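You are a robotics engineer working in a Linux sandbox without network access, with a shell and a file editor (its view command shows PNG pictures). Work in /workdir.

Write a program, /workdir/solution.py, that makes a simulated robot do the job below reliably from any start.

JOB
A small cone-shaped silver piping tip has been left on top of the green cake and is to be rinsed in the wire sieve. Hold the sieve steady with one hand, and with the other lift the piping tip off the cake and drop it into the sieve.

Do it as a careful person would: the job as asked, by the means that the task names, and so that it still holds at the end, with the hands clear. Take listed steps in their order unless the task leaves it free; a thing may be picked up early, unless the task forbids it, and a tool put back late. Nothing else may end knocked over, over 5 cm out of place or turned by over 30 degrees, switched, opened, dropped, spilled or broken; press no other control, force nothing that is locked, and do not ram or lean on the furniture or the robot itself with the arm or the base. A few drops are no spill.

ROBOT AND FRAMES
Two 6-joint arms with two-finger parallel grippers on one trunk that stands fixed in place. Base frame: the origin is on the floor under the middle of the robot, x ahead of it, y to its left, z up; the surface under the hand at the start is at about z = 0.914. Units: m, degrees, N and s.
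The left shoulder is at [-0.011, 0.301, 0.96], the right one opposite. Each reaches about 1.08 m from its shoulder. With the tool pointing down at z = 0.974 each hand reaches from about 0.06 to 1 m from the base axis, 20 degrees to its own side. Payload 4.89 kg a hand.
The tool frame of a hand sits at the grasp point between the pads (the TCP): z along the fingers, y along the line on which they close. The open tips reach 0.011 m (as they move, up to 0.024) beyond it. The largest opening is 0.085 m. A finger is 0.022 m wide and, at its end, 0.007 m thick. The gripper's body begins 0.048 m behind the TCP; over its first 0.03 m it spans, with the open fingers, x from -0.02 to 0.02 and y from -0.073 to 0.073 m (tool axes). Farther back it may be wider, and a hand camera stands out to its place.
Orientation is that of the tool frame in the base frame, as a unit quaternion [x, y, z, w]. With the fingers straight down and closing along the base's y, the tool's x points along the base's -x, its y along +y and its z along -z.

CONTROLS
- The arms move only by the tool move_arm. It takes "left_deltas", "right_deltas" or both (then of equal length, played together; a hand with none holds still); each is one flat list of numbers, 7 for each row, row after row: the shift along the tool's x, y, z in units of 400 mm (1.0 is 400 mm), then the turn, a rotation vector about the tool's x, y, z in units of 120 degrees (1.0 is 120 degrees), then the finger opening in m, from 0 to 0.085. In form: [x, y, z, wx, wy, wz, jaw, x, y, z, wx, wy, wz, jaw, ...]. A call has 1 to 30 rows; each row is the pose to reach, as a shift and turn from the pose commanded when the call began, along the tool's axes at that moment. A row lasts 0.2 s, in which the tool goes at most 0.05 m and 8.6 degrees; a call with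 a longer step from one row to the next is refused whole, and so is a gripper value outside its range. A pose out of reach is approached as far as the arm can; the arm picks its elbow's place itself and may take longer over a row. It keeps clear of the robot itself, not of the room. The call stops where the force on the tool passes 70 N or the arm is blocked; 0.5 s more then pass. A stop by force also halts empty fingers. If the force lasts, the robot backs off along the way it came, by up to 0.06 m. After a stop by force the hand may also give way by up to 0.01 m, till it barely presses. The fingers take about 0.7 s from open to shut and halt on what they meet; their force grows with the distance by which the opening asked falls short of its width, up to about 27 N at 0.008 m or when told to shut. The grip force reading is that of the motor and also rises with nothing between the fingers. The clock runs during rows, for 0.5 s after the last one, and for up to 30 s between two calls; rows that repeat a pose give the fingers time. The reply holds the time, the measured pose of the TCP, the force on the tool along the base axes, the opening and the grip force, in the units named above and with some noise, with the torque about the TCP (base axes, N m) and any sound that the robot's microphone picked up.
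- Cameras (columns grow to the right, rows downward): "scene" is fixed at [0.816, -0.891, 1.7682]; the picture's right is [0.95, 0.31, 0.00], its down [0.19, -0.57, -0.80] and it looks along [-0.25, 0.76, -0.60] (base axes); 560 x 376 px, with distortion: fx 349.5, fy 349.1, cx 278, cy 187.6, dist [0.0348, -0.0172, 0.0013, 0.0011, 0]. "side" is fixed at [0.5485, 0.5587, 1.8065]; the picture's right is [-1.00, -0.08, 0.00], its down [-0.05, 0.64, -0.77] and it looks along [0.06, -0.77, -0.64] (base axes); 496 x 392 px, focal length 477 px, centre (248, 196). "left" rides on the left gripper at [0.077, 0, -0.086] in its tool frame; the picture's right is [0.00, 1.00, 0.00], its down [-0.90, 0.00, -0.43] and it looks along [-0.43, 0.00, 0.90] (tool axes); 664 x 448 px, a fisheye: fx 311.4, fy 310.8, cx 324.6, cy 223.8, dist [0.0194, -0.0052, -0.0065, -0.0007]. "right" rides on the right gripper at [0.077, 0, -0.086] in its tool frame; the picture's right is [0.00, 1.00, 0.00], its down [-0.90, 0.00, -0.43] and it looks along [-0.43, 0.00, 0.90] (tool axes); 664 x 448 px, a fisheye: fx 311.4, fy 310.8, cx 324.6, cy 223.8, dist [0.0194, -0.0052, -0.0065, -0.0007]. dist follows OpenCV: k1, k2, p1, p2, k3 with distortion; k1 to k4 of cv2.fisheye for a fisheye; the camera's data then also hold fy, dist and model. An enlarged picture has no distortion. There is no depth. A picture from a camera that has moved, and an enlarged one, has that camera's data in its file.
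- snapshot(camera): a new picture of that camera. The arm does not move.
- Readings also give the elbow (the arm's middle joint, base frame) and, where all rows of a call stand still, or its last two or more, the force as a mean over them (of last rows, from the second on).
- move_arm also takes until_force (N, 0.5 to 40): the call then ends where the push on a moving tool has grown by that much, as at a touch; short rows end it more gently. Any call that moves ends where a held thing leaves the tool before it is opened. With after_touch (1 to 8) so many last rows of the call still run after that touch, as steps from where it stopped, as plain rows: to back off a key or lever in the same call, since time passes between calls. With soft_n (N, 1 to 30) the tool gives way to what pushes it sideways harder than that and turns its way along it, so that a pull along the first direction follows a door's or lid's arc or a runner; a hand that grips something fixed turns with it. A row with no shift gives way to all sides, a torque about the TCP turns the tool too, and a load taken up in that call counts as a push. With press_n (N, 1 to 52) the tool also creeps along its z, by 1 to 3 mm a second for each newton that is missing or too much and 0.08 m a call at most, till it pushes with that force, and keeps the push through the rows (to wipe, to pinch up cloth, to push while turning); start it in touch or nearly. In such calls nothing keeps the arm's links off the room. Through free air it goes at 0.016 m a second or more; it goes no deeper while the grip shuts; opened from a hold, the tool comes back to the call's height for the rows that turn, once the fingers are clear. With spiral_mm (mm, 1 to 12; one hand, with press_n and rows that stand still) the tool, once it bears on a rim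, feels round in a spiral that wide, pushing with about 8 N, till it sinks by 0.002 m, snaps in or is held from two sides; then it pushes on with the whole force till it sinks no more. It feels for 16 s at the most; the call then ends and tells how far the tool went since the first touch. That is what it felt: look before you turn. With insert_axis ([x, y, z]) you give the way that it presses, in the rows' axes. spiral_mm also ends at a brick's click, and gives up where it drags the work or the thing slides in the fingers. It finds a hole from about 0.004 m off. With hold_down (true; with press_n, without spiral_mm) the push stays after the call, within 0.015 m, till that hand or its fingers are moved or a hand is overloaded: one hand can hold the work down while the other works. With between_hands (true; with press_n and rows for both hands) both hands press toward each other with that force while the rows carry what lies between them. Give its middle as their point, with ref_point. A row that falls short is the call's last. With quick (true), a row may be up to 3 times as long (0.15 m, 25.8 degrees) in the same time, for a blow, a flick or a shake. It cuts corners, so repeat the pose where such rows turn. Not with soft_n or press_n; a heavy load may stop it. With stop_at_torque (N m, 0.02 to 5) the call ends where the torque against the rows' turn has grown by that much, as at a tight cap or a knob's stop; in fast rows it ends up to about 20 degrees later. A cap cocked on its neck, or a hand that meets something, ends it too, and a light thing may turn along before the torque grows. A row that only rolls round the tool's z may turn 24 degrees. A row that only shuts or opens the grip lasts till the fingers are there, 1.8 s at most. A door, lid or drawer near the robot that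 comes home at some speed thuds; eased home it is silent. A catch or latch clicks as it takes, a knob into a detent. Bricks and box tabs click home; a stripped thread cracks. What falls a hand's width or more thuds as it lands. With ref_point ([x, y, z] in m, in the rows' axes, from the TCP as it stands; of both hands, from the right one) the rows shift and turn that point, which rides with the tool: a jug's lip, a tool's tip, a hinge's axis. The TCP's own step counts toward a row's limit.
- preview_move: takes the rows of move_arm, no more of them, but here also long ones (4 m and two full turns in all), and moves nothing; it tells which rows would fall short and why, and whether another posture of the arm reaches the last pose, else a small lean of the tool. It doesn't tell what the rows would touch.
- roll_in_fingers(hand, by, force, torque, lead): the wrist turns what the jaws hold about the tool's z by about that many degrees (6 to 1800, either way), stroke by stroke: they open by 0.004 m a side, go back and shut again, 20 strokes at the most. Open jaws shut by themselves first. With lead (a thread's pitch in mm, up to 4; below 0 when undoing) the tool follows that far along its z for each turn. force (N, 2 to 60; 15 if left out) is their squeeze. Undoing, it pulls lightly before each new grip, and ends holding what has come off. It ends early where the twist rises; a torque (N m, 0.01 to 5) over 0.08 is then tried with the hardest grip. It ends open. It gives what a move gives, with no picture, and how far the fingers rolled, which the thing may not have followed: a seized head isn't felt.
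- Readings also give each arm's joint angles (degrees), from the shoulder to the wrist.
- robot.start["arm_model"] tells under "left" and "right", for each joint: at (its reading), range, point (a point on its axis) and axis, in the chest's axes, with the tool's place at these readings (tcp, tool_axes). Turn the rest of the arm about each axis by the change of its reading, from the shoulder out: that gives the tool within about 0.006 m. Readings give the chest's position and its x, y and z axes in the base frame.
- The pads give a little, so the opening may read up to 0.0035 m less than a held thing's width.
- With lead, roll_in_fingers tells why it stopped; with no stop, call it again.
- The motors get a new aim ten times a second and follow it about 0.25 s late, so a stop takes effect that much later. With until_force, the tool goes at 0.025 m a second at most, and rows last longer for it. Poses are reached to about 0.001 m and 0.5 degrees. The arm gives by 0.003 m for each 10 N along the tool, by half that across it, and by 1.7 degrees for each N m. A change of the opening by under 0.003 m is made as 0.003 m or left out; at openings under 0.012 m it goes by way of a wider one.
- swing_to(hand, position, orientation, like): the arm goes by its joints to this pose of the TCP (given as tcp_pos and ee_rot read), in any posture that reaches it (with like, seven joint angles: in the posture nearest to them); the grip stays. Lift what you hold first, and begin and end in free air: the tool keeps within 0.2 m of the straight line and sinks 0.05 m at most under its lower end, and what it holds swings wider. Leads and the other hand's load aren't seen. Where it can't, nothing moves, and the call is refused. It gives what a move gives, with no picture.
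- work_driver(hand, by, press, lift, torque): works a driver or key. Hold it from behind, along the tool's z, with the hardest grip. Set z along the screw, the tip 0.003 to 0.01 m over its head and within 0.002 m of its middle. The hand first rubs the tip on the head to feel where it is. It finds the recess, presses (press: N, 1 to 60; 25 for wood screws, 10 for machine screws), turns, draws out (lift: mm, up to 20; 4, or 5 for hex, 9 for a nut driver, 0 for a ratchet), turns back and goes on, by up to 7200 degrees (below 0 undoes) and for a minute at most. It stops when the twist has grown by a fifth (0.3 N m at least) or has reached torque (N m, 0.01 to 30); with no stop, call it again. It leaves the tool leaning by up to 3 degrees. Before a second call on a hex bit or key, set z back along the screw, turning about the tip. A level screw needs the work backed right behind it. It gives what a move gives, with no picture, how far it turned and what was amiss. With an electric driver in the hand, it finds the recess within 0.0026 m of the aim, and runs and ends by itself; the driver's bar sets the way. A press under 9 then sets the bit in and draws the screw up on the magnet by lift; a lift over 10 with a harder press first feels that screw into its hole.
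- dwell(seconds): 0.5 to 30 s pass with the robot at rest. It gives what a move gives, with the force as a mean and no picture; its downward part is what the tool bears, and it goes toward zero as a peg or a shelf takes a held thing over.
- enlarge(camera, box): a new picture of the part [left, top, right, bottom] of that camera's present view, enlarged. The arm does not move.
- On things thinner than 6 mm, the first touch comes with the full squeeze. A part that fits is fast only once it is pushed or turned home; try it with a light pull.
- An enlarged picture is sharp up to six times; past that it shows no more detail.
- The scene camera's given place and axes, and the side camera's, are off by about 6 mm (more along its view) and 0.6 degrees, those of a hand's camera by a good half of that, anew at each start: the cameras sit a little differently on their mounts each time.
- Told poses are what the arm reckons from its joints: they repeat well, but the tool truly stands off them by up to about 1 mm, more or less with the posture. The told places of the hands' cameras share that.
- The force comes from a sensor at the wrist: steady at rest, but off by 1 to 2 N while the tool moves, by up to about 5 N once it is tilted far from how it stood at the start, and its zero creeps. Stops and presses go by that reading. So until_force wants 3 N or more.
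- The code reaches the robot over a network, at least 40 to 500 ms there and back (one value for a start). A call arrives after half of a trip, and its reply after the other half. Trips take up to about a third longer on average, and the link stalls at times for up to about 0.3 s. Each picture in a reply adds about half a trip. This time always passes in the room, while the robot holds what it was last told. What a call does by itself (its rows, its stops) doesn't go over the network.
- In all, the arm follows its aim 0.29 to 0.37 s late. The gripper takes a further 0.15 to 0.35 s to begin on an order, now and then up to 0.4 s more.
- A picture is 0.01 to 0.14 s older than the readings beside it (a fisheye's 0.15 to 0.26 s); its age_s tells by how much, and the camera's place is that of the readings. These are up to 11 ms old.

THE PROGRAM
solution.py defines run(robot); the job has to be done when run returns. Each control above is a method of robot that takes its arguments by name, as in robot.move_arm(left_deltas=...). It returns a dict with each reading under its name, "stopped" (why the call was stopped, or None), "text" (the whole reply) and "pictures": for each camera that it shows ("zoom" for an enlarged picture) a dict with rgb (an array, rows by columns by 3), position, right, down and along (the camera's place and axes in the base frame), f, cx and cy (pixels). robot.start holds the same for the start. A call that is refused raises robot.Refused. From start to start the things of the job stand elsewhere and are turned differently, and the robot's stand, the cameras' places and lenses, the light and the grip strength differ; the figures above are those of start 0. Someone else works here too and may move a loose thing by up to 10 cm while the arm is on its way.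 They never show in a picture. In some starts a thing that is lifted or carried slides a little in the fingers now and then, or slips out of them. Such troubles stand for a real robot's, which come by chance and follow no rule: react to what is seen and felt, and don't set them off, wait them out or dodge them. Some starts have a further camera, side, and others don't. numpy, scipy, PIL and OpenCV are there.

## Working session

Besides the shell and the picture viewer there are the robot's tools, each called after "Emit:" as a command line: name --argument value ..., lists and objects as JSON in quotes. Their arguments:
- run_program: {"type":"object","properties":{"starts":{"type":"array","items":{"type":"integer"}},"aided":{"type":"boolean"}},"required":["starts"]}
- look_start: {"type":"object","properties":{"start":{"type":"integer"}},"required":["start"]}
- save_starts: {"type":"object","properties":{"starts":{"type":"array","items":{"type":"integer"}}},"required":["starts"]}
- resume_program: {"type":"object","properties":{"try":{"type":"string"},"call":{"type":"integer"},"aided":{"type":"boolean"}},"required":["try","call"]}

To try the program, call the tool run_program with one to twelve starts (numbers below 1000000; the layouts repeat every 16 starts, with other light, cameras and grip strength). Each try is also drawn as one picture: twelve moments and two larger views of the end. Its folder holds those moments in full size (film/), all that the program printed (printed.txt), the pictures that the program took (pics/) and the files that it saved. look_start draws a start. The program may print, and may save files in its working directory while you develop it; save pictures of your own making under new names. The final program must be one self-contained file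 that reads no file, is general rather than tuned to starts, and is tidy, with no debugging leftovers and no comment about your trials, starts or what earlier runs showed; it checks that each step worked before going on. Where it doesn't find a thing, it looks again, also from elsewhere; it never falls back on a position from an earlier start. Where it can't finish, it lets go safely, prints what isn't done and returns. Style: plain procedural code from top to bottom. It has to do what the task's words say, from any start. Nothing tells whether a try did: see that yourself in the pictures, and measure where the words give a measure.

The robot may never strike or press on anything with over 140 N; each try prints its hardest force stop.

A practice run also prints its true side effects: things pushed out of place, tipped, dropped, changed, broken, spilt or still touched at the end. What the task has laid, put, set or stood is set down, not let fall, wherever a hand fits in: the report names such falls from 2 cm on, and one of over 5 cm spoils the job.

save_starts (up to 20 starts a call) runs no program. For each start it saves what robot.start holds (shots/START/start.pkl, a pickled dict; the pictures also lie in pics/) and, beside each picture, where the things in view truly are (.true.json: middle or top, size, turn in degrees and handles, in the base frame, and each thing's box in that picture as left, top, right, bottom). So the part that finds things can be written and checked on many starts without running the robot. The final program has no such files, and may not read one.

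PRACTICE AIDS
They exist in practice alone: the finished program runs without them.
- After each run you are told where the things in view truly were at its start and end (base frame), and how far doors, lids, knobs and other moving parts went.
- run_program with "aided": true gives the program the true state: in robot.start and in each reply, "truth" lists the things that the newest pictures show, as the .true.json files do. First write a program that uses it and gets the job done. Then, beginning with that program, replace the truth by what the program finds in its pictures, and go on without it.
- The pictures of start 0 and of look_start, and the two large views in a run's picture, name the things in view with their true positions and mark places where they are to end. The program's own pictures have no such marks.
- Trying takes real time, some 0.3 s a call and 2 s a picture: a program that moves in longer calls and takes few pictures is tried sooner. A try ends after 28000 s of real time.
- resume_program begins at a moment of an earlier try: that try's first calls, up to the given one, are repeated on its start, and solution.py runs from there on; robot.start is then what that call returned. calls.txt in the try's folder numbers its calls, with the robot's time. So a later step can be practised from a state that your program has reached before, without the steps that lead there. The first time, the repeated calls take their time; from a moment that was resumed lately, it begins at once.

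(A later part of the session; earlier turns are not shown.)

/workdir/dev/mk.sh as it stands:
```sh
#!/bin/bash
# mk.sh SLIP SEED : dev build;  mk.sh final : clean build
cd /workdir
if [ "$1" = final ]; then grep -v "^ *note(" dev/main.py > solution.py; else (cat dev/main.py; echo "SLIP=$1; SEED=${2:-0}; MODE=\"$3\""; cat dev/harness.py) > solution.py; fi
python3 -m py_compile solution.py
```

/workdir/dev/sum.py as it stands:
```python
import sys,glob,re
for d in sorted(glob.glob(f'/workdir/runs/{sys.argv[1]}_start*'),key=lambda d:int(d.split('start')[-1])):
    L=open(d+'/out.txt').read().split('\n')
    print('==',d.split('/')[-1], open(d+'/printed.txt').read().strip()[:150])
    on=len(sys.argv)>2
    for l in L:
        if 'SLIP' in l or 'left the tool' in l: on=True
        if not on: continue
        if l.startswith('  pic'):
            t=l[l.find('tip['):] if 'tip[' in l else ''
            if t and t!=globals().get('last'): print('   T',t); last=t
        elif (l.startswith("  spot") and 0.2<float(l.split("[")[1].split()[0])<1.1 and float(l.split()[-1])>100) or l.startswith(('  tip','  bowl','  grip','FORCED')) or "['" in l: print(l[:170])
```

Emit:
run_program --starts '[137,121,115,123,131,143]' --aided true

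```text
start 137: the program ran to its end; ended at 108 s after 56 calls; force stops 0; side effects: none; picture: runs/037_start137/film.png
truly, at the start (base frame, m): sieve middle [0.536, -0.137, 0.96], turned 93.0 degrees; large star piping tip middle [0.887, 0.206, 1.218], turned 47.0 degrees
truly, at the end (base frame, m): sieve middle [0.535, -0.137, 0.96], turned 94.0 degrees; large star piping tip middle [0.53, -0.174, 0.939], turned -5.0 degrees; blue icing smoother middle [0.735, -0.409, 0.915], turned -87.0 degrees; white pearl dish middle [0.765, -0.19, 0.924], turned -90.0 degrees; pink icing comb middle [0.73, 0.05, 0.915], turned -90.0 degrees; large gold pearl middle [0.852, -0.301, 0.925], turned -90.0 degrees; large gold pearl middle [0.863, -0.293, 0.925], turned -90.0 degrees; large gold pearl middle [0.862, -0.277, 0.925], turned -90.0 degrees; large gold pearl middle [0.871, -0.305, 0.925], turned -90.0 degrees; grey pearl dish middle [0.865, -0.295, 0.924], turned -90.0 degrees; large gold pearl middle [0.875, -0.273, 0.925], turned -90.0 degrees; large gold pearl middle [0.877, -0.287, 0.925], turned -90.0 degrees; large gold pearl middle [0.885, -0.299, 0.925], turned -90.0 degrees
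truly, parts that move: turntable platter turns from 0 (shut) to 360 (open) degrees: 0 at the start, 0 to 0 on the way, -0 at the end
Done: the piping tip lies in the sieve.

start 121: the program ran to its end; ended at 106 s after 56 calls; force stops 0; side effects: none; picture: runs/037_start121/film.png
truly, at the start (base frame, m): sieve middle [0.536, -0.137, 0.96], turned 93.0 degrees; large star piping tip middle [0.887, 0.206, 1.218], turned 47.0 degrees
truly, at the end (base frame, m): sieve middle [0.536, -0.137, 0.96], turned 93.0 degrees; large star piping tip middle [0.529, -0.173, 0.939], turned -6.0 degrees; blue icing smoother middle [0.735, -0.409, 0.915], turned -87.0 degrees; white pearl dish middle [0.765, -0.19, 0.924], turned -90.0 degrees; pink icing comb middle [0.73, 0.05, 0.915], turned -90.0 degrees; large gold pearl middle [0.852, -0.301, 0.925], turned -90.0 degrees; large gold pearl middle [0.863, -0.293, 0.925], turned -90.0 degrees; large gold pearl middle [0.862, -0.277, 0.925], turned -90.0 degrees; large gold pearl middle [0.871, -0.305, 0.925], turned -90.0 degrees; grey pearl dish middle [0.865, -0.295, 0.924], turned -90.0 degrees; large gold pearl middle [0.875, -0.273, 0.925], turned -90.0 degrees; large gold pearl middle [0.877, -0.287, 0.925], turned -90.0 degrees; large gold pearl middle [0.885, -0.299, 0.925], turned -90.0 degrees
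truly, parts that move: turntable platter turns from 0 (shut) to 360 (open) degrees: 0 at the start, 0 to 0.1 on the way, 0.1 at the end; wooden paint brush bristles turns from 0 (shut) to 55 (open) degrees: 0.3 at the start, 0.3 to 0.3 on the way, 0.3 at the end
Done: the piping tip lies in the sieve.

start 115: the program ran to its end; ended at 112 s after 56 calls; force stops 0; side effects: none; picture: runs/037_start115/film.png
truly, at the start (base frame, m): sieve middle [0.518, 0.057, 0.96], turned 98.0 degrees; large star piping tip middle [0.84, 0.102, 1.218], turned 94.0 degrees
truly, at the end (base frame, m): sieve middle [0.518, 0.057, 0.96], turned 98.0 degrees; large star piping tip middle [0.532, -0.002, 0.928], turned 17.0 degrees; pink icing comb middle [0.68, 0.05, 0.915], turned -90.0 degrees; small gold pearl middle [0.705, -0.214, 0.922], turned -90.0 degrees; small gold pearl middle [0.708, -0.202, 0.922], turned -90.0 degrees; small gold pearl middle [0.71, -0.222, 0.922], turned -90.0 degrees; small gold pearl middle [0.712, -0.209, 0.922], turned -90.0 degrees; small gold pearl middle [0.716, -0.202, 0.922], turned -90.0 degrees; small gold pearl middle [0.716, -0.193, 0.922], turned -90.0 degrees; small gold pearl middle [0.718, -0.219, 0.922], turned -90.0 degrees; white pearl dish middle [0.715, -0.19, 0.924], turned -90.0 degrees; small gold pearl middle [0.721, -0.211, 0.922], turned -90.0 degrees; small gold pearl middle [0.725, -0.203, 0.922], turned -90.0 degrees; small gold pearl middle [0.727, -0.22, 0.922], turned -90.0 degrees; small gold pearl middle [0.726, -0.19, 0.922], turned -90.0 degrees; small gold pearl middle [0.729, -0.21, 0.922], turned -90.0 degrees
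truly, parts that move: turntable platter turns from 0 (shut) to 360 (open) degrees: 0 at the start, 0 to 0 on the way, 0 at the end
Done: the piping tip lies in the sieve.

start 123: the program ran to its end; ended at 100 s after 56 calls; force stops 0; side effects: none; picture: runs/037_start123/film.png
truly, at the start (base frame, m): sieve middle [0.574, -0.106, 0.96], turned -91.0 degrees; large star piping tip middle [0.91, 0.147, 1.218], turned -47.0 degrees
truly, at the end (base frame, m): sieve middle [0.575, -0.106, 0.96], turned -91.0 degrees; large star piping tip middle [0.58, -0.067, 0.928], turned -160.0 degrees; blue icing smoother middle [0.735, -0.359, 0.915], turned -87.0 degrees; pink icing comb middle [0.73, 0.1, 0.915], turned -90.0 degrees; white pearl dish middle [0.765, -0.14, 0.924], turned -90.0 degrees; large gold pearl middle [0.852, -0.251, 0.925], turned -90.0 degrees; large gold pearl middle [0.863, -0.243, 0.925], turned -90.0 degrees; large gold pearl middle [0.862, -0.227, 0.925], turned -90.0 degrees; grey pearl dish middle [0.865, -0.245, 0.924], turned -90.0 degrees; large gold pearl middle [0.871, -0.255, 0.925], turned -90.0 degrees; large gold pearl middle [0.877, -0.237, 0.925], turned -90.0 degrees; large gold pearl middle [0.875, -0.223, 0.925], turned -90.0 degrees; large gold pearl middle [0.885, -0.249, 0.925], turned -90.0 degrees; green cake middle [0.935, 0.203, 1.122], turned -90.0 degrees; turntable platter middle [0.931, 0.195, 1.037], turned to 0.0 degrees (shut 0.0, open 360.0); cake board middle [0.932, 0.201, 1.045], turned -90.0 degrees
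truly, parts that move: turntable platter turns from 0 (shut) to 360 (open) degrees: 0 at the start, 0 to 0 on the way, 0 at the end
Done: the piping tip lies in the sieve.

start 131: the program ran to its end; ended at 98 s after 56 calls; force stops 0; side effects: none; picture: runs/037_start131/film.png
truly, at the start (base frame, m): sieve middle [0.518, 0.057, 0.96], turned 98.0 degrees; large star piping tip middle [0.84, 0.102, 1.218], turned 94.0 degrees
truly, at the end (base frame, m): sieve middle [0.518, 0.057, 0.96], turned 98.0 degrees; large star piping tip middle [0.517, 0.021, 0.939], turned 44.0 degrees; pink icing comb middle [0.68, 0.05, 0.915], turned -90.0 degrees; small gold pearl middle [0.705, -0.214, 0.922], turned -90.0 degrees; small gold pearl middle [0.708, -0.202, 0.922], turned -90.0 degrees; small gold pearl middle [0.71, -0.222, 0.922], turned -90.0 degrees; small gold pearl middle [0.712, -0.209, 0.922], turned -90.0 degrees; small gold pearl middle [0.716, -0.202, 0.922], turned -90.0 degrees; small gold pearl middle [0.716, -0.193, 0.922], turned -90.0 degrees; small gold pearl middle [0.718, -0.219, 0.922], turned -90.0 degrees; small gold pearl middle [0.721, -0.211, 0.922], turned -90.0 degrees; white pearl dish middle [0.715, -0.19, 0.924], turned -90.0 degrees; small gold pearl middle [0.725, -0.203, 0.922], turned -90.0 degrees; small gold pearl middle [0.727, -0.22, 0.922], turned -90.0 degrees; small gold pearl middle [0.726, -0.19, 0.922], turned -90.0 degrees; small gold pearl middle [0.729, -0.21, 0.922], turned -90.0 degrees
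truly, parts that move: turntable platter turns from 0 (shut) to 360 (open) degrees: 0 at the start, 0 to 0 on the way, 0 at the end
Done: the piping tip lies in the sieve.

start 143: the program ran to its end; ended at 106 s after 60 calls; force stops 0; side effects: none; picture: runs/037_start143/film.png
truly, at the start (base frame, m): sieve middle [0.456, 0.065, 0.96], turned -87.0 degrees; large star piping tip middle [0.865, 0.17, 1.218], turned -111.0 degrees
truly, at the end (base frame, m): sieve middle [0.456, 0.065, 0.96], turned -88.0 degrees; large star piping tip middle [0.442, 0.13, 0.94], turned -178.0 degrees; small gold pearl middle [0.708, -0.202, 0.922], turned -90.0 degrees; small gold pearl middle [0.706, -0.214, 0.922], turned -90.0 degrees; small gold pearl middle [0.716, -0.193, 0.922], turned -90.0 degrees; small gold pearl middle [0.712, -0.209, 0.922], turned -90.0 degrees; white pearl dish middle [0.715, -0.19, 0.924], turned -90.0 degrees; small gold pearl middle [0.71, -0.221, 0.922], turned -90.0 degrees; small gold pearl middle [0.716, -0.201, 0.922], turned -90.0 degrees; small gold pearl middle [0.718, -0.219, 0.922], turned -90.0 degrees; small gold pearl middle [0.721, -0.211, 0.922], turned -90.0 degrees; small gold pearl middle [0.726, -0.19, 0.922], turned -90.0 degrees; small gold pearl middle [0.725, -0.203, 0.922], turned -90.0 degrees; small gold pearl middle [0.731, -0.197, 0.922], turned -90.0 degrees; small gold pearl middle [0.729, -0.21, 0.922], turned -90.0 degrees; small gold pearl middle [0.737, -0.191, 0.922], turned -90.0 degrees
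truly, parts that move: turntable platter turns from 0 (shut) to 360 (open) degrees: 0 at the start, 0 to 0 on the way, -0 at the end
Done: the piping tip lies in the sieve.
```

```bash
cd /workdir; python3 dev/sum.py 037 all | cut -c1-150
```

```text
== 037_start115 Done: the piping tip lies in the sieve.
   T tip[0.84, 0.102, 1.218]y94.0t0
  tip [0.841 0.1027 1.197] None 0.7336
  grip [0.8388 0.1027 1.226 0 45] 0.055
  grip [0.8388 0.1027 1.226 0 45] 0.055
  tip [0.8415 0.1022 1.197] None 0.6858
  grip [0.8393 0.1022 1.226 0 45] 0.055
  tip [0.841 0.1022 1.197] None 0.6161
   T tip[0.532, -0.002, 0.928]y17.0t92
  bowl 1003
  bowl 967.5
== 037_start121 Done: the piping tip lies in the sieve.
   T tip[0.887, 0.206, 1.218]y47.0t0
  tip [0.8863 0.2056 1.197] None 0.6326
  grip [0.8841 0.2056 1.226 0 45] 0.055
  grip [0.8841 0.2056 1.226 0 45] 0.055
  tip [0.8903 0.2062 1.197] None 0.5588
  grip [0.8881 0.2062 1.226 0 45] 0.055
  tip [0.8893 0.206 1.197] None 0.4239
   T tip[0.529, -0.173, 0.939]y-6.0t11
  bowl 818.4
  bowl 826.8
== 037_start123 Done: the piping tip lies in the sieve.
   T tip[0.91, 0.147, 1.218]y-47.0t0
  tip [0.9101 0.1481 1.197] None 0.6774
  grip [0.9079 0.1481 1.226 0 45] 0.055
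  grip [0.9079 0.1481 1.226 0 45] 0.055
  tip [0.9116 0.1471 1.197] None 0.5766
  grip [0.9094 0.1471 1.226 0 45] 0.055
  tip [0.9111 0.1471 1.197] None 0.5295
   T tip[0.58, -0.067, 0.929]y-160.0t94
  bowl 1329
   T tip[0.58, -0.067, 0.928]y-160.0t94
  bowl 1366
== 037_start131 Done: the piping tip lies in the sieve.
   T tip[0.84, 0.102, 1.218]y94.0t0
  tip [0.8422 0.104 1.197] None 0.7374
  grip [0.84 0.104 1.226 0 45] 0.055
  grip [0.84 0.104 1.226 0 45] 0.055
  tip [0.8437 0.102 1.197] None 0.7005
  grip [0.8415 0.102 1.226 0 45] 0.055
  tip [0.8442 0.102 1.197] None 0.6299
   T tip[0.518, 0.021, 0.939]y44.0t10
  bowl 977.8
   T tip[0.517, 0.021, 0.939]y44.0t10
  bowl 996.8
== 037_start137 Done: the piping tip lies in the sieve.
   T tip[0.887, 0.206, 1.218]y47.0t0
  tip [0.8881 0.2053 1.197] None 0.6497
  grip [0.8859 0.2053 1.226 0 45] 0.055
  grip [0.8859 0.2053 1.226 0 45] 0.055
  tip [0.8891 0.2061 1.197] None 0.6151
  grip [0.8869 0.2061 1.226 0 45] 0.055
  tip [0.8891 0.2061 1.197] None 0.4547
   T tip[0.53, -0.174, 0.939]y-5.0t10
  bowl 861.5
  bowl 872.5
== 037_start143 Done: the piping tip lies in the sieve.
   T tip[0.865, 0.17, 1.218]y-111.0t0
  tip [0.8659 0.168 1.197] None 0.693
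  grip [0.8637 0.168 1.226 0 45] 0.055
  grip [0.8637 0.168 1.226 0 45] 0.055
   T tip[0.853, 0.096, 1.218]y-111.0t0
  tip [0.9077 0.1849 1.197] 47.5 0.2244
  tip [0.8531 0.0964 1.197] None 0.6795
  grip [0.8509 0.0964 1.226 0 45] 0.055
  tip [0.8536 0.0959 1.197] None 0.6606
  grip [0.8514 0.0959 1.226 0 45] 0.055
  tip [0.8531 0.0961 1.197] None 0.6137
   T tip[0.441, 0.13, 0.94]y-178.0t6
  bowl 730.6
   T tip[0.442, 0.13, 0.94]y-178.0t6
  bowl 767.4
```

```bash
cd /workdir; dev/mk.sh None 3 place
```

```text
(no output)
```

Emit:
run_program --starts '[137,9,15,11,0,6]' --aided true

```text
start 137: the program ran to its end; ended at 137 s after 70 calls; force stops 0; side effects: none; picture: runs/038_start137/film.png
truly, at the start (base frame, m): sieve middle [0.536, -0.137, 0.96], turned 93.0 degrees; large star piping tip middle [0.887, 0.206, 1.218], turned 47.0 degrees
truly, at the end (base frame, m): sieve middle [0.536, -0.137, 0.96], turned 94.0 degrees; large star piping tip middle [0.56, -0.189, 0.927], turned -163.0 degrees; blue icing smoother middle [0.735, -0.409, 0.915], turned -87.0 degrees; white pearl dish middle [0.765, -0.19, 0.924], turned -90.0 degrees; pink icing comb middle [0.73, 0.05, 0.915], turned -90.0 degrees; large gold pearl middle [0.852, -0.301, 0.925], turned -90.0 degrees; large gold pearl middle [0.863, -0.293, 0.925], turned -90.0 degrees; large gold pearl middle [0.862, -0.277, 0.925], turned -90.0 degrees; large gold pearl middle [0.871, -0.305, 0.925], turned -90.0 degrees; grey pearl dish middle [0.865, -0.295, 0.924], turned -90.0 degrees; large gold pearl middle [0.877, -0.287, 0.925], turned -90.0 degrees; large gold pearl middle [0.875, -0.273, 0.925], turned -90.0 degrees; large gold pearl middle [0.885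, -0.299, 0.925], turned -90.0 degrees
truly, parts that move: turntable platter turns from 0 (shut) to 360 (open) degrees: 0 at the start, -0.1 to 0 on the way, -0.1 at the end
Done: the piping tip lies in the sieve.

start 9: the program ran to its end; ended at 149 s after 70 calls; force stops 0; side effects: none; picture: runs/038_start9/film.png
truly, at the start (base frame, m): sieve middle [0.536, -0.137, 0.96], turned 93.0 degrees; large star piping tip middle [0.887, 0.206, 1.218], turned 47.0 degrees
truly, at the end (base frame, m): sieve middle [0.536, -0.137, 0.96], turned 93.0 degrees; large star piping tip middle [0.529, -0.173, 0.939], turned -10.0 degrees; blue icing smoother middle [0.735, -0.409, 0.915], turned -87.0 degrees; white pearl dish middle [0.765, -0.19, 0.924], turned -90.0 degrees; pink icing comb middle [0.73, 0.05, 0.915], turned -90.0 degrees; large gold pearl middle [0.852, -0.301, 0.925], turned -90.0 degrees; large gold pearl middle [0.863, -0.293, 0.925], turned -90.0 degrees; large gold pearl middle [0.862, -0.277, 0.925], turned -90.0 degrees; large gold pearl middle [0.871, -0.305, 0.925], turned -90.0 degrees; grey pearl dish middle [0.865, -0.295, 0.924], turned -90.0 degrees; large gold pearl middle [0.875, -0.273, 0.925], turned -90.0 degrees; large gold pearl middle [0.877, -0.287, 0.925], turned -90.0 degrees; large gold pearl middle [0.885, -0.299, 0.925], turned -90.0 degrees
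truly, parts that move: turntable platter turns from 0 (shut) to 360 (open) degrees: 0 at the start, -0.1 to 0.3 on the way, 0.2 at the end
Done: the piping tip lies in the sieve.

start 15: the program ran to its end; ended at 142 s after 70 calls; force stops 0; side effects: none; picture: runs/038_start15/film.png
truly, at the start (base frame, m): sieve middle [0.456, 0.065, 0.96], turned -87.0 degrees; large star piping tip middle [0.865, 0.17, 1.218], turned -111.0 degrees
truly, at the end (base frame, m): sieve middle [0.456, 0.065, 0.96], turned -88.0 degrees; large star piping tip middle [0.456, 0.106, 0.928], turned -155.0 degrees; small gold pearl middle [0.708, -0.202, 0.922], turned -90.0 degrees; small gold pearl middle [0.716, -0.193, 0.922], turned -90.0 degrees; white pearl dish middle [0.715, -0.19, 0.924], turned -90.0 degrees; small gold pearl middle [0.716, -0.202, 0.922], turned -90.0 degrees; small gold pearl middle [0.726, -0.19, 0.922], turned -90.0 degrees; small gold pearl middle [0.731, -0.197, 0.922], turned -90.0 degrees; small gold pearl middle [0.737, -0.191, 0.922], turned -90.0 degrees; pink icing comb middle [0.68, 0.05, 0.915], turned -90.0 degrees; small paint bowl middle [0.728, 0.329, 0.937], turned -90.0 degrees; blue icing smoother middle [0.685, -0.409, 0.915], turned -87.0 degrees; green cake middle [0.885, 0.153, 1.122], turned -90.0 degrees; large gold pearl middle [0.812, -0.277, 0.925], turned -90.0 degrees; large gold pearl middle [0.802, -0.301, 0.925], turned -90.0 degrees; large gold pearl middle [0.813, -0.293, 0.925], turned -90.0 degrees
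truly, parts that move: turntable platter turns from 0 (shut) to 360 (open) degrees: 0 at the start, -0.1 to 0.1 on the way, -0.1 at the end; wooden paint brush bristles turns from 0 (shut) to 55 (open) degrees: 0.3 at the start, 0.3 to 0.3 on the way, 0.3 at the end
Done: the piping tip lies in the sieve.

start 11: the program ran to its end; ended at 121 s after 70 calls; force stops 0; side effects: none; picture: runs/038_start11/film.png
truly, at the start (base frame, m): sieve middle [0.574, -0.106, 0.96], turned -91.0 degrees; large star piping tip middle [0.91, 0.147, 1.218], turned -47.0 degrees
truly, at the end (base frame, m): sieve middle [0.573, -0.106, 0.96], turned -92.0 degrees; large star piping tip middle [0.568, -0.068, 0.928], turned 179.0 degrees; blue icing smoother middle [0.735, -0.359, 0.915], turned -87.0 degrees; pink icing comb middle [0.73, 0.1, 0.915], turned -90.0 degrees; white pearl dish middle [0.765, -0.14, 0.924], turned -90.0 degrees; large gold pearl middle [0.852, -0.251, 0.925], turned -90.0 degrees; large gold pearl middle [0.863, -0.242, 0.925], turned -90.0 degrees; large gold pearl middle [0.862, -0.227, 0.925], turned -90.0 degrees; grey pearl dish middle [0.865, -0.245, 0.924], turned -90.0 degrees; large gold pearl middle [0.872, -0.255, 0.925], turned -90.0 degrees; large gold pearl middle [0.877, -0.237, 0.925], turned -90.0 degrees; large gold pearl middle [0.875, -0.222, 0.925], turned -90.0 degrees; large gold pearl middle [0.885, -0.249, 0.925], turned -90.0 degrees; green cake middle [0.935, 0.204, 1.122], turned -90.0 degrees; turntable platter middle [0.931, 0.195, 1.037], turned to 0.1 degrees (shut 0.0, open 360.0); cake board middle [0.932, 0.201, 1.045], turned -90.0 degrees
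truly, parts that move: turntable platter turns from 0 (shut) to 360 (open) degrees: 0 at the start, 0 to 0.1 on the way, 0.1 at the end
Done: the piping tip lies in the sieve.

start 0: the program ran to its end; ended at 127 s after 70 calls; force stops 0; side effects: none; picture: runs/038_start0/film.png
truly, at the start (base frame, m): sieve middle [0.476, -0.314, 0.96], turned -95.0 degrees; large star piping tip middle [0.819, 0.083, 1.218], turned 45.0 degrees
truly, at the end (base frame, m): sieve middle [0.473, -0.313, 0.96], turned -96.0 degrees; large star piping tip middle [0.466, -0.24, 0.94], turned -42.0 degrees; blue icing smoother middle [0.685, -0.459, 0.915], turned -87.0 degrees; white pearl dish middle [0.715, -0.24, 0.924], turned -90.0 degrees; pink icing comb middle [0.68, 0.0, 0.915], turned -90.0 degrees; large gold pearl middle [0.811, -0.327, 0.925], turned -90.0 degrees; large gold pearl middle [0.802, -0.351, 0.925], turned -90.0 degrees; large gold pearl middle [0.813, -0.343, 0.925], turned -90.0 degrees; large gold pearl middle [0.825, -0.323, 0.925], turned -90.0 degrees; grey pearl dish middle [0.815, -0.345, 0.924], turned -90.0 degrees; large gold pearl middle [0.827, -0.337, 0.925], turned -90.0 degrees; large gold pearl middle [0.821, -0.355, 0.925], turned -90.0 degrees
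truly, parts that move: turntable platter turns from 0 (shut) to 360 (open) degrees: 0 at the start, 0 to 0 on the way, 0 at the end
Done: the piping tip lies in the sieve.

start 6: the program ran to its end; ended at 141 s after 70 calls; force stops 0; side effects: none; picture: runs/038_start6/film.png
truly, at the start (base frame, m): sieve middle [0.533, -0.063, 0.96], turned 87.0 degrees; large star piping tip middle [0.832, 0.178, 1.218], turned 93.0 degrees
truly, at the end (base frame, m): sieve middle [0.533, -0.063, 0.96], turned 87.0 degrees; large star piping tip middle [0.534, -0.121, 0.927], turned 10.0 degrees; pink icing comb middle [0.68, 0.05, 0.915], turned -90.0 degrees; blue icing smoother middle [0.685, -0.409, 0.915], turned -87.0 degrees; white pearl dish middle [0.715, -0.19, 0.924], turned -90.0 degrees; small gold pearl middle [0.705, -0.214, 0.922], turned -90.0 degrees; small gold pearl middle [0.71, -0.222, 0.922], turned -90.0 degrees; small gold pearl middle [0.727, -0.22, 0.922], turned -90.0 degrees; large gold pearl middle [0.802, -0.301, 0.925], turned -90.0 degrees; large gold pearl middle [0.813, -0.293, 0.925], turned -90.0 degrees; large gold pearl middle [0.812, -0.277, 0.925], turned -90.0 degrees; grey pearl dish middle [0.815, -0.295, 0.924], turned -90.0 degrees; large gold pearl middle [0.821, -0.305, 0.925], turned -90.0 degrees; large gold pearl middle [0.827, -0.287, 0.925], turned -90.0 degrees; large gold pearl middle [0.825, -0.273, 0.925], turned -90.0 degrees; large gold pearl middle [0.835, -0.299, 0.925], turned -90.0 degrees
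truly, parts that move: turntable platter turns from 0 (shut) to 360 (open) degrees: 0 at the start, -0.4 to 0 on the way, -0.1 at the end
Done: the piping tip lies in the sieve.
```

```bash
cd /workdir; python3 dev/sum.py 038 | cut -c1-150
```

```text
== 038_start0 Done: the piping tip lies in the sieve.
FORCED SLIP placed [ 0.0727329  -0.01220772  1.197     ]
   T tip[0.871, 0.073, 1.218]y42.0t0
  tip [0.8721 0.0721 1.197] None 0.747
  grip [0.8699 0.0721 1.226 0 45] 0.055
  grip [0.8699 0.0721 1.226 0 45] 0.055
  tip [0.8756 0.0729 1.197] None 0.6775
  grip [0.8734 0.0729 1.226 0 45] 0.055
  tip [0.8736 0.0728 1.197] None 0.6768
   T tip[0.466, -0.24, 0.94]y-42.0t6
  bowl 881.9
  bowl 816.5
== 038_start6 Done: the piping tip lies in the sieve.
FORCED SLIP placed [ 0.06495145 -0.03152044  1.197     ]
   T tip[0.95, 0.122, 1.218]y93.0t0
  tip [0.9495 0.1204 1.197] None 0.7108
  grip [0.9448 0.1204 1.228 0 39] 0.055
  grip [0.9448 0.1204 1.228 0 39] 0.055
  tip [0.951 0.1217 1.197] None 0.7035
  grip [0.9463 0.1217 1.228 0 39] 0.055
  tip [0.951 0.1219 1.197] None 0.6609
   T tip[0.533, -0.121, 0.927]y11.0t92
  bowl 1160
   T tip[0.534, -0.121, 0.927]y10.0t92
  bowl 1148
== 038_start9 Done: the piping tip lies in the sieve.
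FORCED SLIP placed [0.05961181 0.04670684 1.197     ]
   T tip[0.995, 0.201, 1.218]y48.0t0
  tip [0.9942 0.1997 1.197] None 0.7504
  grip [0.9895 0.1997 1.228 0 39] 0.055
  grip [0.9895 0.1997 1.228 0 39] 0.055
  tip [0.9962 0.1994 1.197] None 0.7363
  grip [0.9915 0.1994 1.228 0 39] 0.055
  tip [0.9962 0.1994 1.197] None 0.7174
   T tip[0.529, -0.173, 0.939]y-10.0t12
  bowl 844.7
  bowl 821.2
== 038_start11 Done: the piping tip lies in the sieve.
FORCED SLIP placed [ 0.06316646 -0.03892461  1.197     ]
   T tip[0.998, 0.164, 1.218]y-47.0t0
  tip [0.9937 0.1639 1.197] None 0.6551
  grip [0.9889 0.1639 1.228 0 39] 0.055
  grip [0.9889 0.1639 1.228 0 39] 0.055
  tip [1 0.164 1.197] None 0.6399
  grip [0.9955 0.164 1.228 0 39] 0.055
  tip [1.001 0.1645 1.197] None 0.591
   T tip[0.568, -0.068, 0.928]y179.0t95
  bowl 1432
  bowl 1441
== 038_start15 Done: the piping tip lies in the sieve.
FORCED SLIP placed [0.06386689 0.04158217 1.197     ]
   T tip[0.949, 0.194, 1.218]y-111.0t0
  tip [0.9522 0.1917 1.197] None 0.7499
  grip [0.9475 0.1917 1.228 0 39] 0.055
  grip [0.9475 0.1917 1.228 0 39] 0.055
  tip [0.9492 0.1944 1.197] None 0.7092
  grip [0.9445 0.1944 1.228 0 39] 0.055
  tip [0.9512 0.1944 1.197] None 0.6593
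   T tip[0.456, 0.106, 0.928]y-155.0t96
  bowl 1386
  bowl 1376
== 038_start137 Done: the piping tip lies in the sieve.
FORCED SLIP placed [0.05961181 0.04670684 1.197     ]
   T tip[0.994, 0.2, 1.218]y48.0t0
  tip [0.995 0.1991 1.197] None 0.5794
  grip [0.9902 0.1991 1.228 0 39] 0.055
  grip [0.9902 0.1991 1.228 0 39] 0.055
  tip [0.995 0.1996 1.197] None 0.5606
  grip [0.9902 0.1996 1.228 0 39] 0.055
  tip [0.998 0.1994 1.197] None 0.5419
   T tip[0.56, -0.189, 0.927]y-163.0t91
  bowl 958.6
  bowl 957.1
```

```bash
cd /workdir; dev/mk.sh "(0.01,0.5)" 5
```

```text
(no output)
```

Emit:
run_program --starts '[50,51,52,54,55,56,58,60,61,62]' --aided true

```text
start 50: the program ran to its end; ended at 157 s after 88 calls; force stops 0; side effects: none; picture: runs/039_start50/film.png
truly, at the start (base frame, m): sieve middle [0.502, -0.286, 0.96], turned -80.0 degrees; large star piping tip middle [0.832, 0.174, 1.218], turned 126.0 degrees
truly, at the end (base frame, m): sieve middle [0.502, -0.286, 0.96], turned -80.0 degrees; large star piping tip middle [0.499, -0.248, 0.937], turned 60.0 degrees; blue icing smoother middle [0.685, -0.409, 0.915], turned -87.0 degrees; white pearl dish middle [0.715, -0.19, 0.924], turned -90.0 degrees; pink icing comb middle [0.68, 0.05, 0.915], turned -90.0 degrees; large gold pearl middle [0.802, -0.301, 0.925], turned -90.0 degrees; ramekin middle [0.875, -0.51, 0.937], turned -90.0 degrees; large gold pearl middle [0.821, -0.305, 0.925], turned -90.0 degrees; large gold pearl middle [0.813, -0.293, 0.925], turned -90.0 degrees; large gold pearl middle [0.812, -0.277, 0.925], turned -90.0 degrees; grey pearl dish middle [0.815, -0.295, 0.924], turned -90.0 degrees; large gold pearl middle [0.825, -0.273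, 0.925], turned -90.0 degrees; large gold pearl middle [0.827, -0.287, 0.925], turned -90.0 degrees; large gold pearl middle [0.835, -0.299, 0.925], turned -90.0 degrees
truly, parts that move: turntable platter turns from 0 (shut) to 360 (open) degrees: 0 at the start, -0.1 to 0 on the way, -0.1 at the end
Done: the piping tip lies in the sieve.

start 51: the program ran to its end; ended at 289 s after 131 calls; force stops 0; side effects: none; picture: runs/039_start51/film.png
truly, at the start (base frame, m): sieve middle [0.518, 0.057, 0.96], turned 98.0 degrees; large star piping tip middle [0.84, 0.102, 1.218], turned 94.0 degrees
truly, at the end (base frame, m): sieve middle [0.518, 0.057, 0.96], turned 98.0 degrees; large star piping tip middle [0.524, 0.075, 0.923], turned -71.0 degrees; small gold pearl middle [0.708, -0.202, 0.922], turned -90.0 degrees; small gold pearl middle [0.705, -0.214, 0.922], turned -90.0 degrees; small gold pearl middle [0.712, -0.209, 0.922], turned -90.0 degrees; small gold pearl middle [0.716, -0.193, 0.922], turned -90.0 degrees; white pearl dish middle [0.715, -0.19, 0.924], turned -90.0 degrees; small gold pearl middle [0.71, -0.222, 0.922], turned -90.0 degrees; small gold pearl middle [0.716, -0.202, 0.922], turned -90.0 degrees; small gold pearl middle [0.721, -0.211, 0.922], turned -90.0 degrees; small gold pearl middle [0.718, -0.219, 0.922], turned -90.0 degrees; small gold pearl middle [0.726, -0.19, 0.922], turned -90.0 degrees; small gold pearl middle [0.725, -0.203, 0.922], turned -90.0 degrees; small gold pearl middle [0.731, -0.197, 0.922], turned -90.0 degrees; small gold pearl middle [0.729, -0.21, 0.922], turned -90.0 degrees; small gold pearl middle [0.727, -0.22, 0.922], turned -90.0 degrees
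truly, parts that move: turntable platter turns from 0 (shut) to 360 (open) degrees: 0 at the start, 0 to 0 on the way, -0 at the end
Not done: the piping tip is not known to be in the sieve, because it was not found anywhere that the hand has room to grip it.

start 52: the program ran to its end; ended at 186 s after 90 calls; force stops 0; side effects: none; picture: runs/039_start52/film.png
truly, at the start (base frame, m): sieve middle [0.426, -0.234, 0.96], turned 106.0 degrees; large star piping tip middle [0.765, 0.161, 1.218], turned -115.0 degrees
truly, at the end (base frame, m): sieve middle [0.428, -0.233, 0.96], turned 107.0 degrees; large star piping tip middle [0.475, -0.301, 0.929], turned -150.0 degrees; blue icing smoother middle [0.635, -0.409, 0.915], turned -87.0 degrees; white pearl dish middle [0.665, -0.19, 0.924], turned -90.0 degrees; large gold pearl middle [0.752, -0.301, 0.925], turned -90.0 degrees; large gold pearl middle [0.762, -0.277, 0.925], turned -90.0 degrees; large gold pearl middle [0.763, -0.293, 0.925], turned -90.0 degrees; ramekin middle [0.825, -0.51, 0.937], turned -90.0 degrees; grey pearl dish middle [0.765, -0.295, 0.924], turned -90.0 degrees; large gold pearl middle [0.775, -0.273, 0.925], turned -90.0 degrees; large gold pearl middle [0.771, -0.305, 0.925], turned -90.0 degrees; large gold pearl middle [0.777, -0.287, 0.925], turned -90.0 degrees; pink icing comb middle [0.63, 0.05, 0.915], turned -90.0 degrees; large gold pearl middle [0.785, -0.299, 0.925], turned -90.0 degrees
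truly, parts that move: turntable platter turns from 0 (shut) to 360 (open) degrees: 0 at the start, 0 to 0 on the way, 0 at the end
Done: the piping tip lies in the sieve.

start 54: the program ran to its end; ended at 248 s after 99 calls; force stops 0; side effects: none; picture: runs/039_start54/film.png
truly, at the start (base frame, m): sieve middle [0.533, -0.063, 0.96], turned 87.0 degrees; large star piping tip middle [0.832, 0.178, 1.218], turned 93.0 degrees
truly, at the end (base frame, m): sieve middle [0.533, -0.063, 0.96], turned 88.0 degrees; large star piping tip middle [0.534, -0.108, 0.926], turned 42.0 degrees; pink icing comb middle [0.68, 0.05, 0.915], turned -90.0 degrees; blue icing smoother middle [0.685, -0.409, 0.915], turned -87.0 degrees; white pearl dish middle [0.715, -0.19, 0.924], turned -90.0 degrees; small gold pearl middle [0.71, -0.222, 0.922], turned -90.0 degrees; large gold pearl middle [0.802, -0.301, 0.925], turned -90.0 degrees; large gold pearl middle [0.813, -0.293, 0.925], turned -90.0 degrees; large gold pearl middle [0.812, -0.277, 0.925], turned -90.0 degrees; grey pearl dish middle [0.815, -0.295, 0.924], turned -90.0 degrees; large gold pearl middle [0.821, -0.305, 0.925], turned -90.0 degrees; large gold pearl middle [0.827, -0.287, 0.925], turned -90.0 degrees; large gold pearl middle [0.825, -0.273, 0.925], turned -90.0 degrees; large gold pearl middle [0.835, -0.299, 0.925], turned -90.0 degrees; green cake middle [0.885, 0.153, 1.122], turned -90.0 degrees; turntable platter middle [0.881, 0.145, 1.037], turned to -0.3 degrees (shut 0.0, open 360.0)
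truly, parts that move: turntable platter turns from 0 (shut) to 360 (open) degrees: 0 at the start, -0.3 to 0 on the way, -0.3 at the end; wide black brush bristles turns from 0 (shut) to 55 (open) degrees: 0.4 at the start, 0.4 to 0.4 on the way, 0.4 at the end
Done: the piping tip lies in the sieve.

start 55: the program ran to its end; ended at 159 s after 87 calls; force stops 0; side effects: none; picture: runs/039_start55/film.png
truly, at the start (base frame, m): sieve middle [0.516, -0.037, 0.96], turned 86.0 degrees; large star piping tip middle [0.823, 0.151, 1.218], turned -95.0 degrees
truly, at the end (base frame, m): sieve middle [0.515, -0.037, 0.96], turned 86.0 degrees; large star piping tip middle [0.512, -0.083, 0.926], turned -130.0 degrees; pink icing comb middle [0.68, 0.1, 0.915], turned -90.0 degrees; blue icing smoother middle [0.685, -0.359, 0.915], turned -87.0 degrees; white pearl dish middle [0.715, -0.14, 0.924], turned -90.0 degrees; large gold pearl middle [0.802, -0.251, 0.925], turned -90.0 degrees; large gold pearl middle [0.813, -0.243, 0.925], turned -90.0 degrees; large gold pearl middle [0.812, -0.227, 0.925], turned -90.0 degrees; grey pearl dish middle [0.815, -0.245, 0.924], turned -90.0 degrees; large gold pearl middle [0.821, -0.255, 0.925], turned -90.0 degrees; large gold pearl middle [0.827, -0.237, 0.925], turned -90.0 degrees; large gold pearl middle [0.825, -0.223, 0.925], turned -90.0 degrees; large gold pearl middle [0.835, -0.249, 0.925], turned -90.0 degrees; green cake middle [0.885, 0.203, 1.122], turned -90.0 degrees
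truly, parts that move: turntable platter turns from 0 (shut) to 360 (open) degrees: 0 at the start, 0 to 0.1 on the way, 0.1 at the end
Done: the piping tip lies in the sieve.

start 56: the program ran to its end; ended at 104 s after 58 calls; force stops 0; side effects: none; picture: runs/039_start56/film.png
truly, at the start (base frame, m): sieve middle [0.464, -0.024, 0.96], turned -93.0 degrees; large star piping tip middle [0.829, 0.173, 1.218], turned 131.0 degrees
truly, at the end (base frame, m): sieve middle [0.463, -0.024, 0.96], turned -93.0 degrees; large star piping tip middle [0.471, 0.019, 0.927], turned 30.0 degrees; small gold pearl middle [0.655, -0.264, 0.922], turned -90.0 degrees; small gold pearl middle [0.658, -0.252, 0.922], turned -90.0 degrees; small gold pearl middle [0.66, -0.272, 0.922], turned -90.0 degrees; small gold pearl middle [0.662, -0.259, 0.922], turned -90.0 degrees; pink icing comb middle [0.63, 0.0, 0.915], turned -90.0 degrees; small gold pearl middle [0.666, -0.243, 0.922], turned -90.0 degrees; small gold pearl middle [0.666, -0.252, 0.922], turned -90.0 degrees; white pearl dish middle [0.665, -0.24, 0.924], turned -90.0 degrees; small gold pearl middle [0.668, -0.269, 0.922], turned -90.0 degrees; small gold pearl middle [0.671, -0.261, 0.922], turned -90.0 degrees; small gold pearl middle [0.675, -0.253, 0.922], turned -90.0 degrees; small gold pearl middle [0.676, -0.24, 0.922], turned -90.0 degrees; small gold pearl middle [0.677, -0.27, 0.922], turned -90.0 degrees; small gold pearl middle [0.679, -0.26, 0.922], turned -90.0 degrees
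truly, parts that move: turntable platter turns from 0 (shut) to 360 (open) degrees: 0 at the start, 0 to 0 on the way, -0 at the end; wooden paint brush bristles turns from 0 (shut) to 55 (open) degrees: 0.3 at the start, 0.3 to 0.3 on the way, 0.3 at the end
Done: the piping tip lies in the sieve.

start 58: the program ran to its end; ended at 129 s after 83 calls; force stops 0; side effects: none; picture: runs/039_start58/film.png
truly, at the start (base frame, m): sieve middle [0.515, -0.17, 0.96], turned 87.0 degrees; large star piping tip middle [0.818, 0.213, 1.218], turned 114.0 degrees
truly, at the end (base frame, m): sieve middle [0.516, -0.17, 0.96], turned 87.0 degrees; large star piping tip middle [0.533, -0.225, 0.926], turned 17.0 degrees; white pearl dish middle [0.715, -0.14, 0.924], turned -90.0 degrees; blue icing smoother middle [0.685, -0.359, 0.915], turned -87.0 degrees; large gold pearl middle [0.802, -0.251, 0.925], turned -90.0 degrees; large gold pearl middle [0.812, -0.227, 0.925], turned -90.0 degrees; large gold pearl middle [0.813, -0.243, 0.925], turned -90.0 degrees; grey pearl dish middle [0.815, -0.245, 0.924], turned -90.0 degrees; large gold pearl middle [0.825, -0.223, 0.925], turned -90.0 degrees; large gold pearl middle [0.821, -0.255, 0.925], turned -90.0 degrees; large gold pearl middle [0.827, -0.237, 0.925], turned -90.0 degrees; pink icing comb middle [0.68, 0.1, 0.915], turned -90.0 degrees; large gold pearl middle [0.835, -0.249, 0.925], turned -90.0 degrees
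truly, parts that move: turntable platter turns from 0 (shut) to 360 (open) degrees: 0 at the start, 0 to 0.1 on the way, 0.1 at the end
Done: the piping tip lies in the sieve.

start 60: the program ran to its end; ended at 164 s after 87 calls; force stops 0; side effects: none; picture: runs/039_start60/film.png
truly, at the start (base frame, m): sieve middle [0.496, -0.201, 0.96], turned 100.0 degrees; large star piping tip middle [0.849, 0.14, 1.218], turned 44.0 degrees
truly, at the end (base frame, m): sieve middle [0.498, -0.2, 0.96], turned 100.0 degrees; large star piping tip middle [0.523, -0.239, 0.925], turned -115.0 degrees; blue icing smoother middle [0.685, -0.459, 0.915], turned -87.0 degrees; white pearl dish middle [0.715, -0.24, 0.924], turned -90.0 degrees; pink icing comb middle [0.68, 0.0, 0.915], turned -90.0 degrees; large gold pearl middle [0.802, -0.351, 0.925], turned -90.0 degrees; large gold pearl middle [0.813, -0.343, 0.925], turned -90.0 degrees; large gold pearl middle [0.821, -0.355, 0.925], turned -90.0 degrees; grey pearl dish middle [0.815, -0.345, 0.924], turned -90.0 degrees; large gold pearl middle [0.811, -0.327, 0.925], turned -90.0 degrees; large gold pearl middle [0.827, -0.337, 0.925], turned -90.0 degrees; large gold pearl middle [0.835, -0.349, 0.925], turned -90.0 degrees; large gold pearl middle [0.825, -0.323, 0.925], turned -90.0 degrees; ramekin middle [0.875, -0.56, 0.937], turned -90.0 degrees
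truly, parts that move: turntable platter turns from 0 (shut) to 360 (open) degrees: 0 at the start, 0 to 0 on the way, 0 at the end
Done: the piping tip lies in the sieve.

start 61: the program ran to its end; ended at 216 s after 96 calls; force stops 0; side effects: none; picture: runs/039_start61/film.png
truly, at the start (base frame, m): sieve middle [0.484, -0.159, 0.96], turned 98.0 degrees; large star piping tip middle [0.815, 0.15, 1.218], turned 12.0 degrees
truly, at the end (base frame, m): sieve middle [0.486, -0.159, 0.96], turned 98.0 degrees; large star piping tip middle [0.493, -0.213, 0.939], turned -11.0 degrees; blue icing smoother middle [0.685, -0.409, 0.915], turned -87.0 degrees; white pearl dish middle [0.715, -0.19, 0.924], turned -90.0 degrees; pink icing comb middle [0.68, 0.05, 0.915], turned -90.0 degrees; large gold pearl middle [0.802, -0.301, 0.925], turned -90.0 degrees; large gold pearl middle [0.813, -0.293, 0.925], turned -90.0 degrees; large gold pearl middle [0.812, -0.277, 0.925], turned -90.0 degrees; large gold pearl middle [0.821, -0.305, 0.925], turned -90.0 degrees; grey pearl dish middle [0.815, -0.295, 0.924], turned -90.0 degrees; large gold pearl middle [0.825, -0.273, 0.925], turned -90.0 degrees; large gold pearl middle [0.827, -0.287, 0.925], turned -90.0 degrees; large gold pearl middle [0.835, -0.299, 0.925], turned -90.0 degrees
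truly, parts that move: turntable platter turns from 0 (shut) to 360 (open) degrees: -0 at the start, -0 to -0 on the way, 0 at the end
Done: the piping tip lies in the sieve.

start 62: the program ran to its end; ended at 243 s after 128 calls; force stops 0; side effects: none; picture: runs/039_start62/film.png
truly, at the start (base frame, m): sieve middle [0.504, -0.222, 0.96], turned 98.0 degrees; large star piping tip middle [0.846, 0.165, 1.218], turned 126.0 degrees
truly, at the end (base frame, m): sieve middle [0.499, -0.21, 0.953], turned 97.0 degrees; large star piping tip middle [0.509, -0.264, 0.932], turned 33.0 degrees; blue icing smoother middle [0.685, -0.459, 0.915], turned -87.0 degrees; white pearl dish middle [0.715, -0.24, 0.924], turned -90.0 degrees; pink icing comb middle [0.68, 0.0, 0.915], turned -90.0 degrees; large gold pearl middle [0.802, -0.351, 0.925], turned -90.0 degrees; large gold pearl middle [0.813, -0.343, 0.925], turned -90.0 degrees; large gold pearl middle [0.821, -0.355, 0.925], turned -90.0 degrees; grey pearl dish middle [0.815, -0.345, 0.924], turned -90.0 degrees; large gold pearl middle [0.811, -0.327, 0.925], turned -90.0 degrees; large gold pearl middle [0.827, -0.337, 0.925], turned -90.0 degrees; large gold pearl middle [0.835, -0.349, 0.925], turned -90.0 degrees; large gold pearl middle [0.825, -0.323, 0.925], turned -90.0 degrees; ramekin middle [0.875, -0.56, 0.937], turned -90.0 degrees
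truly, parts that move: turntable platter turns from 0 (shut) to 360 (open) degrees: 0 at the start, 0 to 0 on the way, 0 at the end
Done: the piping tip lies in the sieve.
```

```bash
cd /workdir; python3 dev/sum.py 039 | grep -v "^  grip\|^  spot" | cut -c1-150
```

```text
== 039_start50 Done: the piping tip lies in the sieve.
FORCED SLIP at [0.6326, 0.0164, 1.177]
   T tip[0.418, 0.103, 0.935]y118.0t0
  bowl 0
  tip [0.8232 0.2608 1.197] 94 0.3218
  tip [0.4175 0.1025 0.914] None 0.4687
  tip [0.4175 0.1028 0.914] None 0.4182
  tip [0.4175 0.1025 0.914] None 0.4507
   T tip[0.499, -0.248, 0.937]y60.0t6
  bowl 890.5
  bowl 851.3
== 039_start51 Not done: the piping tip is not known to be in the sieve, because it was not found anywhere that the hand has room to grip it.
FORCED SLIP at [0.6393, 0.0769, 1.1754]
   T tip[0.573, 0.086, 0.924]y81.0t98
  bowl 0
  tip [0.8229 0.259 1.197] 95.5 0.293
  tip [0.5774 0.0835 0.914] 164.5 0.5406
  tip [0.578 0.0849 0.914] -195 0.5824
  tip [0.5785 0.0858 0.914] 163 0.5314
161.6 l pick_tip [0.5801, 0.0885, 0.944] w0.0 ['stopped in row 2 (left hand): the held thing left the tool; the commanded pose is now the measured one
   T tip[0.524, 0.075, 0.923]y-71.0t98
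  bowl 0
  tip [0.9698 0.1007 1.197] 94 0.2483
  tip [0.5301 0.0855 0.914] -163 0.4426
  tip [0.5296 0.088 0.914] -161.5 0.4737
  tip [0.9576 1.092 0.914] 92.5 0.1778
  tip [0.536 0.0912 0.914] -152.5 0.4444
  tip [0.5282 0.0967 0.914] -152 0.4152
  tip [0.9677 0.1878 1.197] 95.5 0.2535
  tip [0.8089 0.0756 1.197] -37 0.3236
  tip [0.933 0.1304 1.197] -41.5 0.2418
== 039_start52 Done: the piping tip lies in the sieve.
FORCED SLIP at [0.5626, -0.0998, 1.1579]
   T tip[0.618, -0.098, 0.924]y-176.0t98
  bowl 0
  tip [0.8869 0.1435 1.197] -54 0.2122
  tip [0.6177 -0.1019 0.914] 107.5 0.5003
  tip [0.6191 -0.1005 0.914] 107.5 0.6182
  tip [0.6189 -0.1006 0.914] 107.5 0.5673
164.6 l drop_in_sieve [0.4407, -0.2824, 0.985] w0.0 ['stopped in row 6 (left hand): the held thing left the tool; the commanded pose is now the measur
   T tip[0.475, -0.301, 0.93]y-150.0t92
  bowl 936.4
   T tip[0.475, -0.301, 0.929]y-150.0t92
  bowl 1081
== 039_start54 Done: the piping tip lies in the sieve.
FORCED SLIP at [0.6174, 0.0183, 1.1505]
   T tip[0.672, 0.135, 0.923]y112.0t98
  bowl 0
  tip [0.8249 0.2613 1.197] 92.5 0.2499
  tip [0.6762 0.1277 0.914] -192 0.3553
  tip [0.677 0.1274 0.914] -192 0.3071
  tip [0.6765 0.1358 0.914] -174 0.4741
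  tip [0.6765 0.1358 0.914] -174 0.4826
  tip [0.6761 0.1352 0.914] -174 0.4485
   T tip[0.534, -0.108, 0.926]y42.0t104
  bowl 1332
  bowl 1323
== 039_start55 Done: the piping tip lies in the sieve.
FORCED SLIP at [0.684, 0.1072, 1.2141]
   T tip[0.594, 0.073, 0.924]y-129.0t98
  bowl 0
  tip [0.8267 0.3128 1.197] -97 0.2949
  tip [0.5915 0.0684 0.914] 78.5 0.5198
  tip [0.5914 0.0689 0.914] 75.5 0.6631
  tip [0.5919 0.0698 0.914] 75.5 0.6197
   T tip[0.512, -0.083, 0.926]y-131.0t103
  bowl 1414
   T tip[0.512, -0.083, 0.926]y-130.0t104
  bowl 1446
== 039_start56 Done: the piping tip lies in the sieve.
FORCED SLIP at [0.4635, 0.0287, 1.0275]
   T tip[0.471, 0.019, 0.927]y31.0t98
  bowl 1338
   T tip[0.471, 0.019, 0.927]y30.0t98
  bowl 1426
== 039_start58 Done: the piping tip lies in the sieve.
FORCED SLIP at [0.7144, 0.2128, 1.2455]
   T tip[0.797, 0.213, 1.218]y113.0t0
  bowl 0
  tip [0.7992 0.2132 1.197] None 0.749
  tip [0.7992 0.2124 1.197] None 0.7238
  tip [0.7987 0.2124 1.197] None 0.65
   T tip[0.533, -0.225, 0.927]y15.0t92
  bowl 932.2
   T tip[0.533, -0.225, 0.926]y17.0t92
  bowl 907.1
== 039_start60 Done: the piping tip lies in the sieve.
FORCED SLIP at [0.6626, 0.0426, 1.2016]
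   T tip[0.633, -0.104, 0.924]y11.0t98
  bowl 0
  tip [0.819 -0.0052 1.197] -95.5 0.2896
  tip [0.6318 -0.1093 0.914] 103 0.5169
  tip [0.6325 -0.1077 0.914] 103 0.6706
  tip [0.6324 -0.1072 0.914] 102 0.6569
   T tip[0.522, -0.239, 0.926]y-115.0t103
  bowl 1220
   T tip[0.523, -0.239, 0.925]y-115.0t101
  bowl 1551
== 039_start61 Done: the piping tip lies in the sieve.
FORCED SLIP at [0.6402, 0.0446, 1.1866]
   T tip[0.469, 0.086, 0.935]y35.0t0
  bowl 0
  tip [0.9581 0.1904 1.197] -94 0.2208
  tip [0.4682 0.0867 0.914] None 0.4095
  tip [0.4685 0.0864 0.914] None 0.4512
  tip [0.4685 0.0864 0.914] None 0.375
  tip [0.4685 0.0866 0.914] None 0.4152
   T tip[0.492, -0.213, 0.939]y-11.0t6
  bowl 1014
   T tip[0.493, -0.213, 0.939]y-11.0t6
  bowl 1255
== 039_start62 Done: the piping tip lies in the sieve.
FORCED SLIP at [0.8329, 0.1645, 1.2455]
   T tip[0.838, 0.165, 1.218]y126.0t0
  bowl 0
  tip [0.8357 0.1645 1.197] None 0.7252
  tip [0.8392 0.1652 1.197] None 0.6057
  tip [0.8407 0.1652 1.197] None 0.5415
   T tip[0.505, -0.286, 0.928]y17.0t92
  bowl 1582
   T tip[0.509, -0.264, 0.932]y33.0t77
  bowl 1883
```

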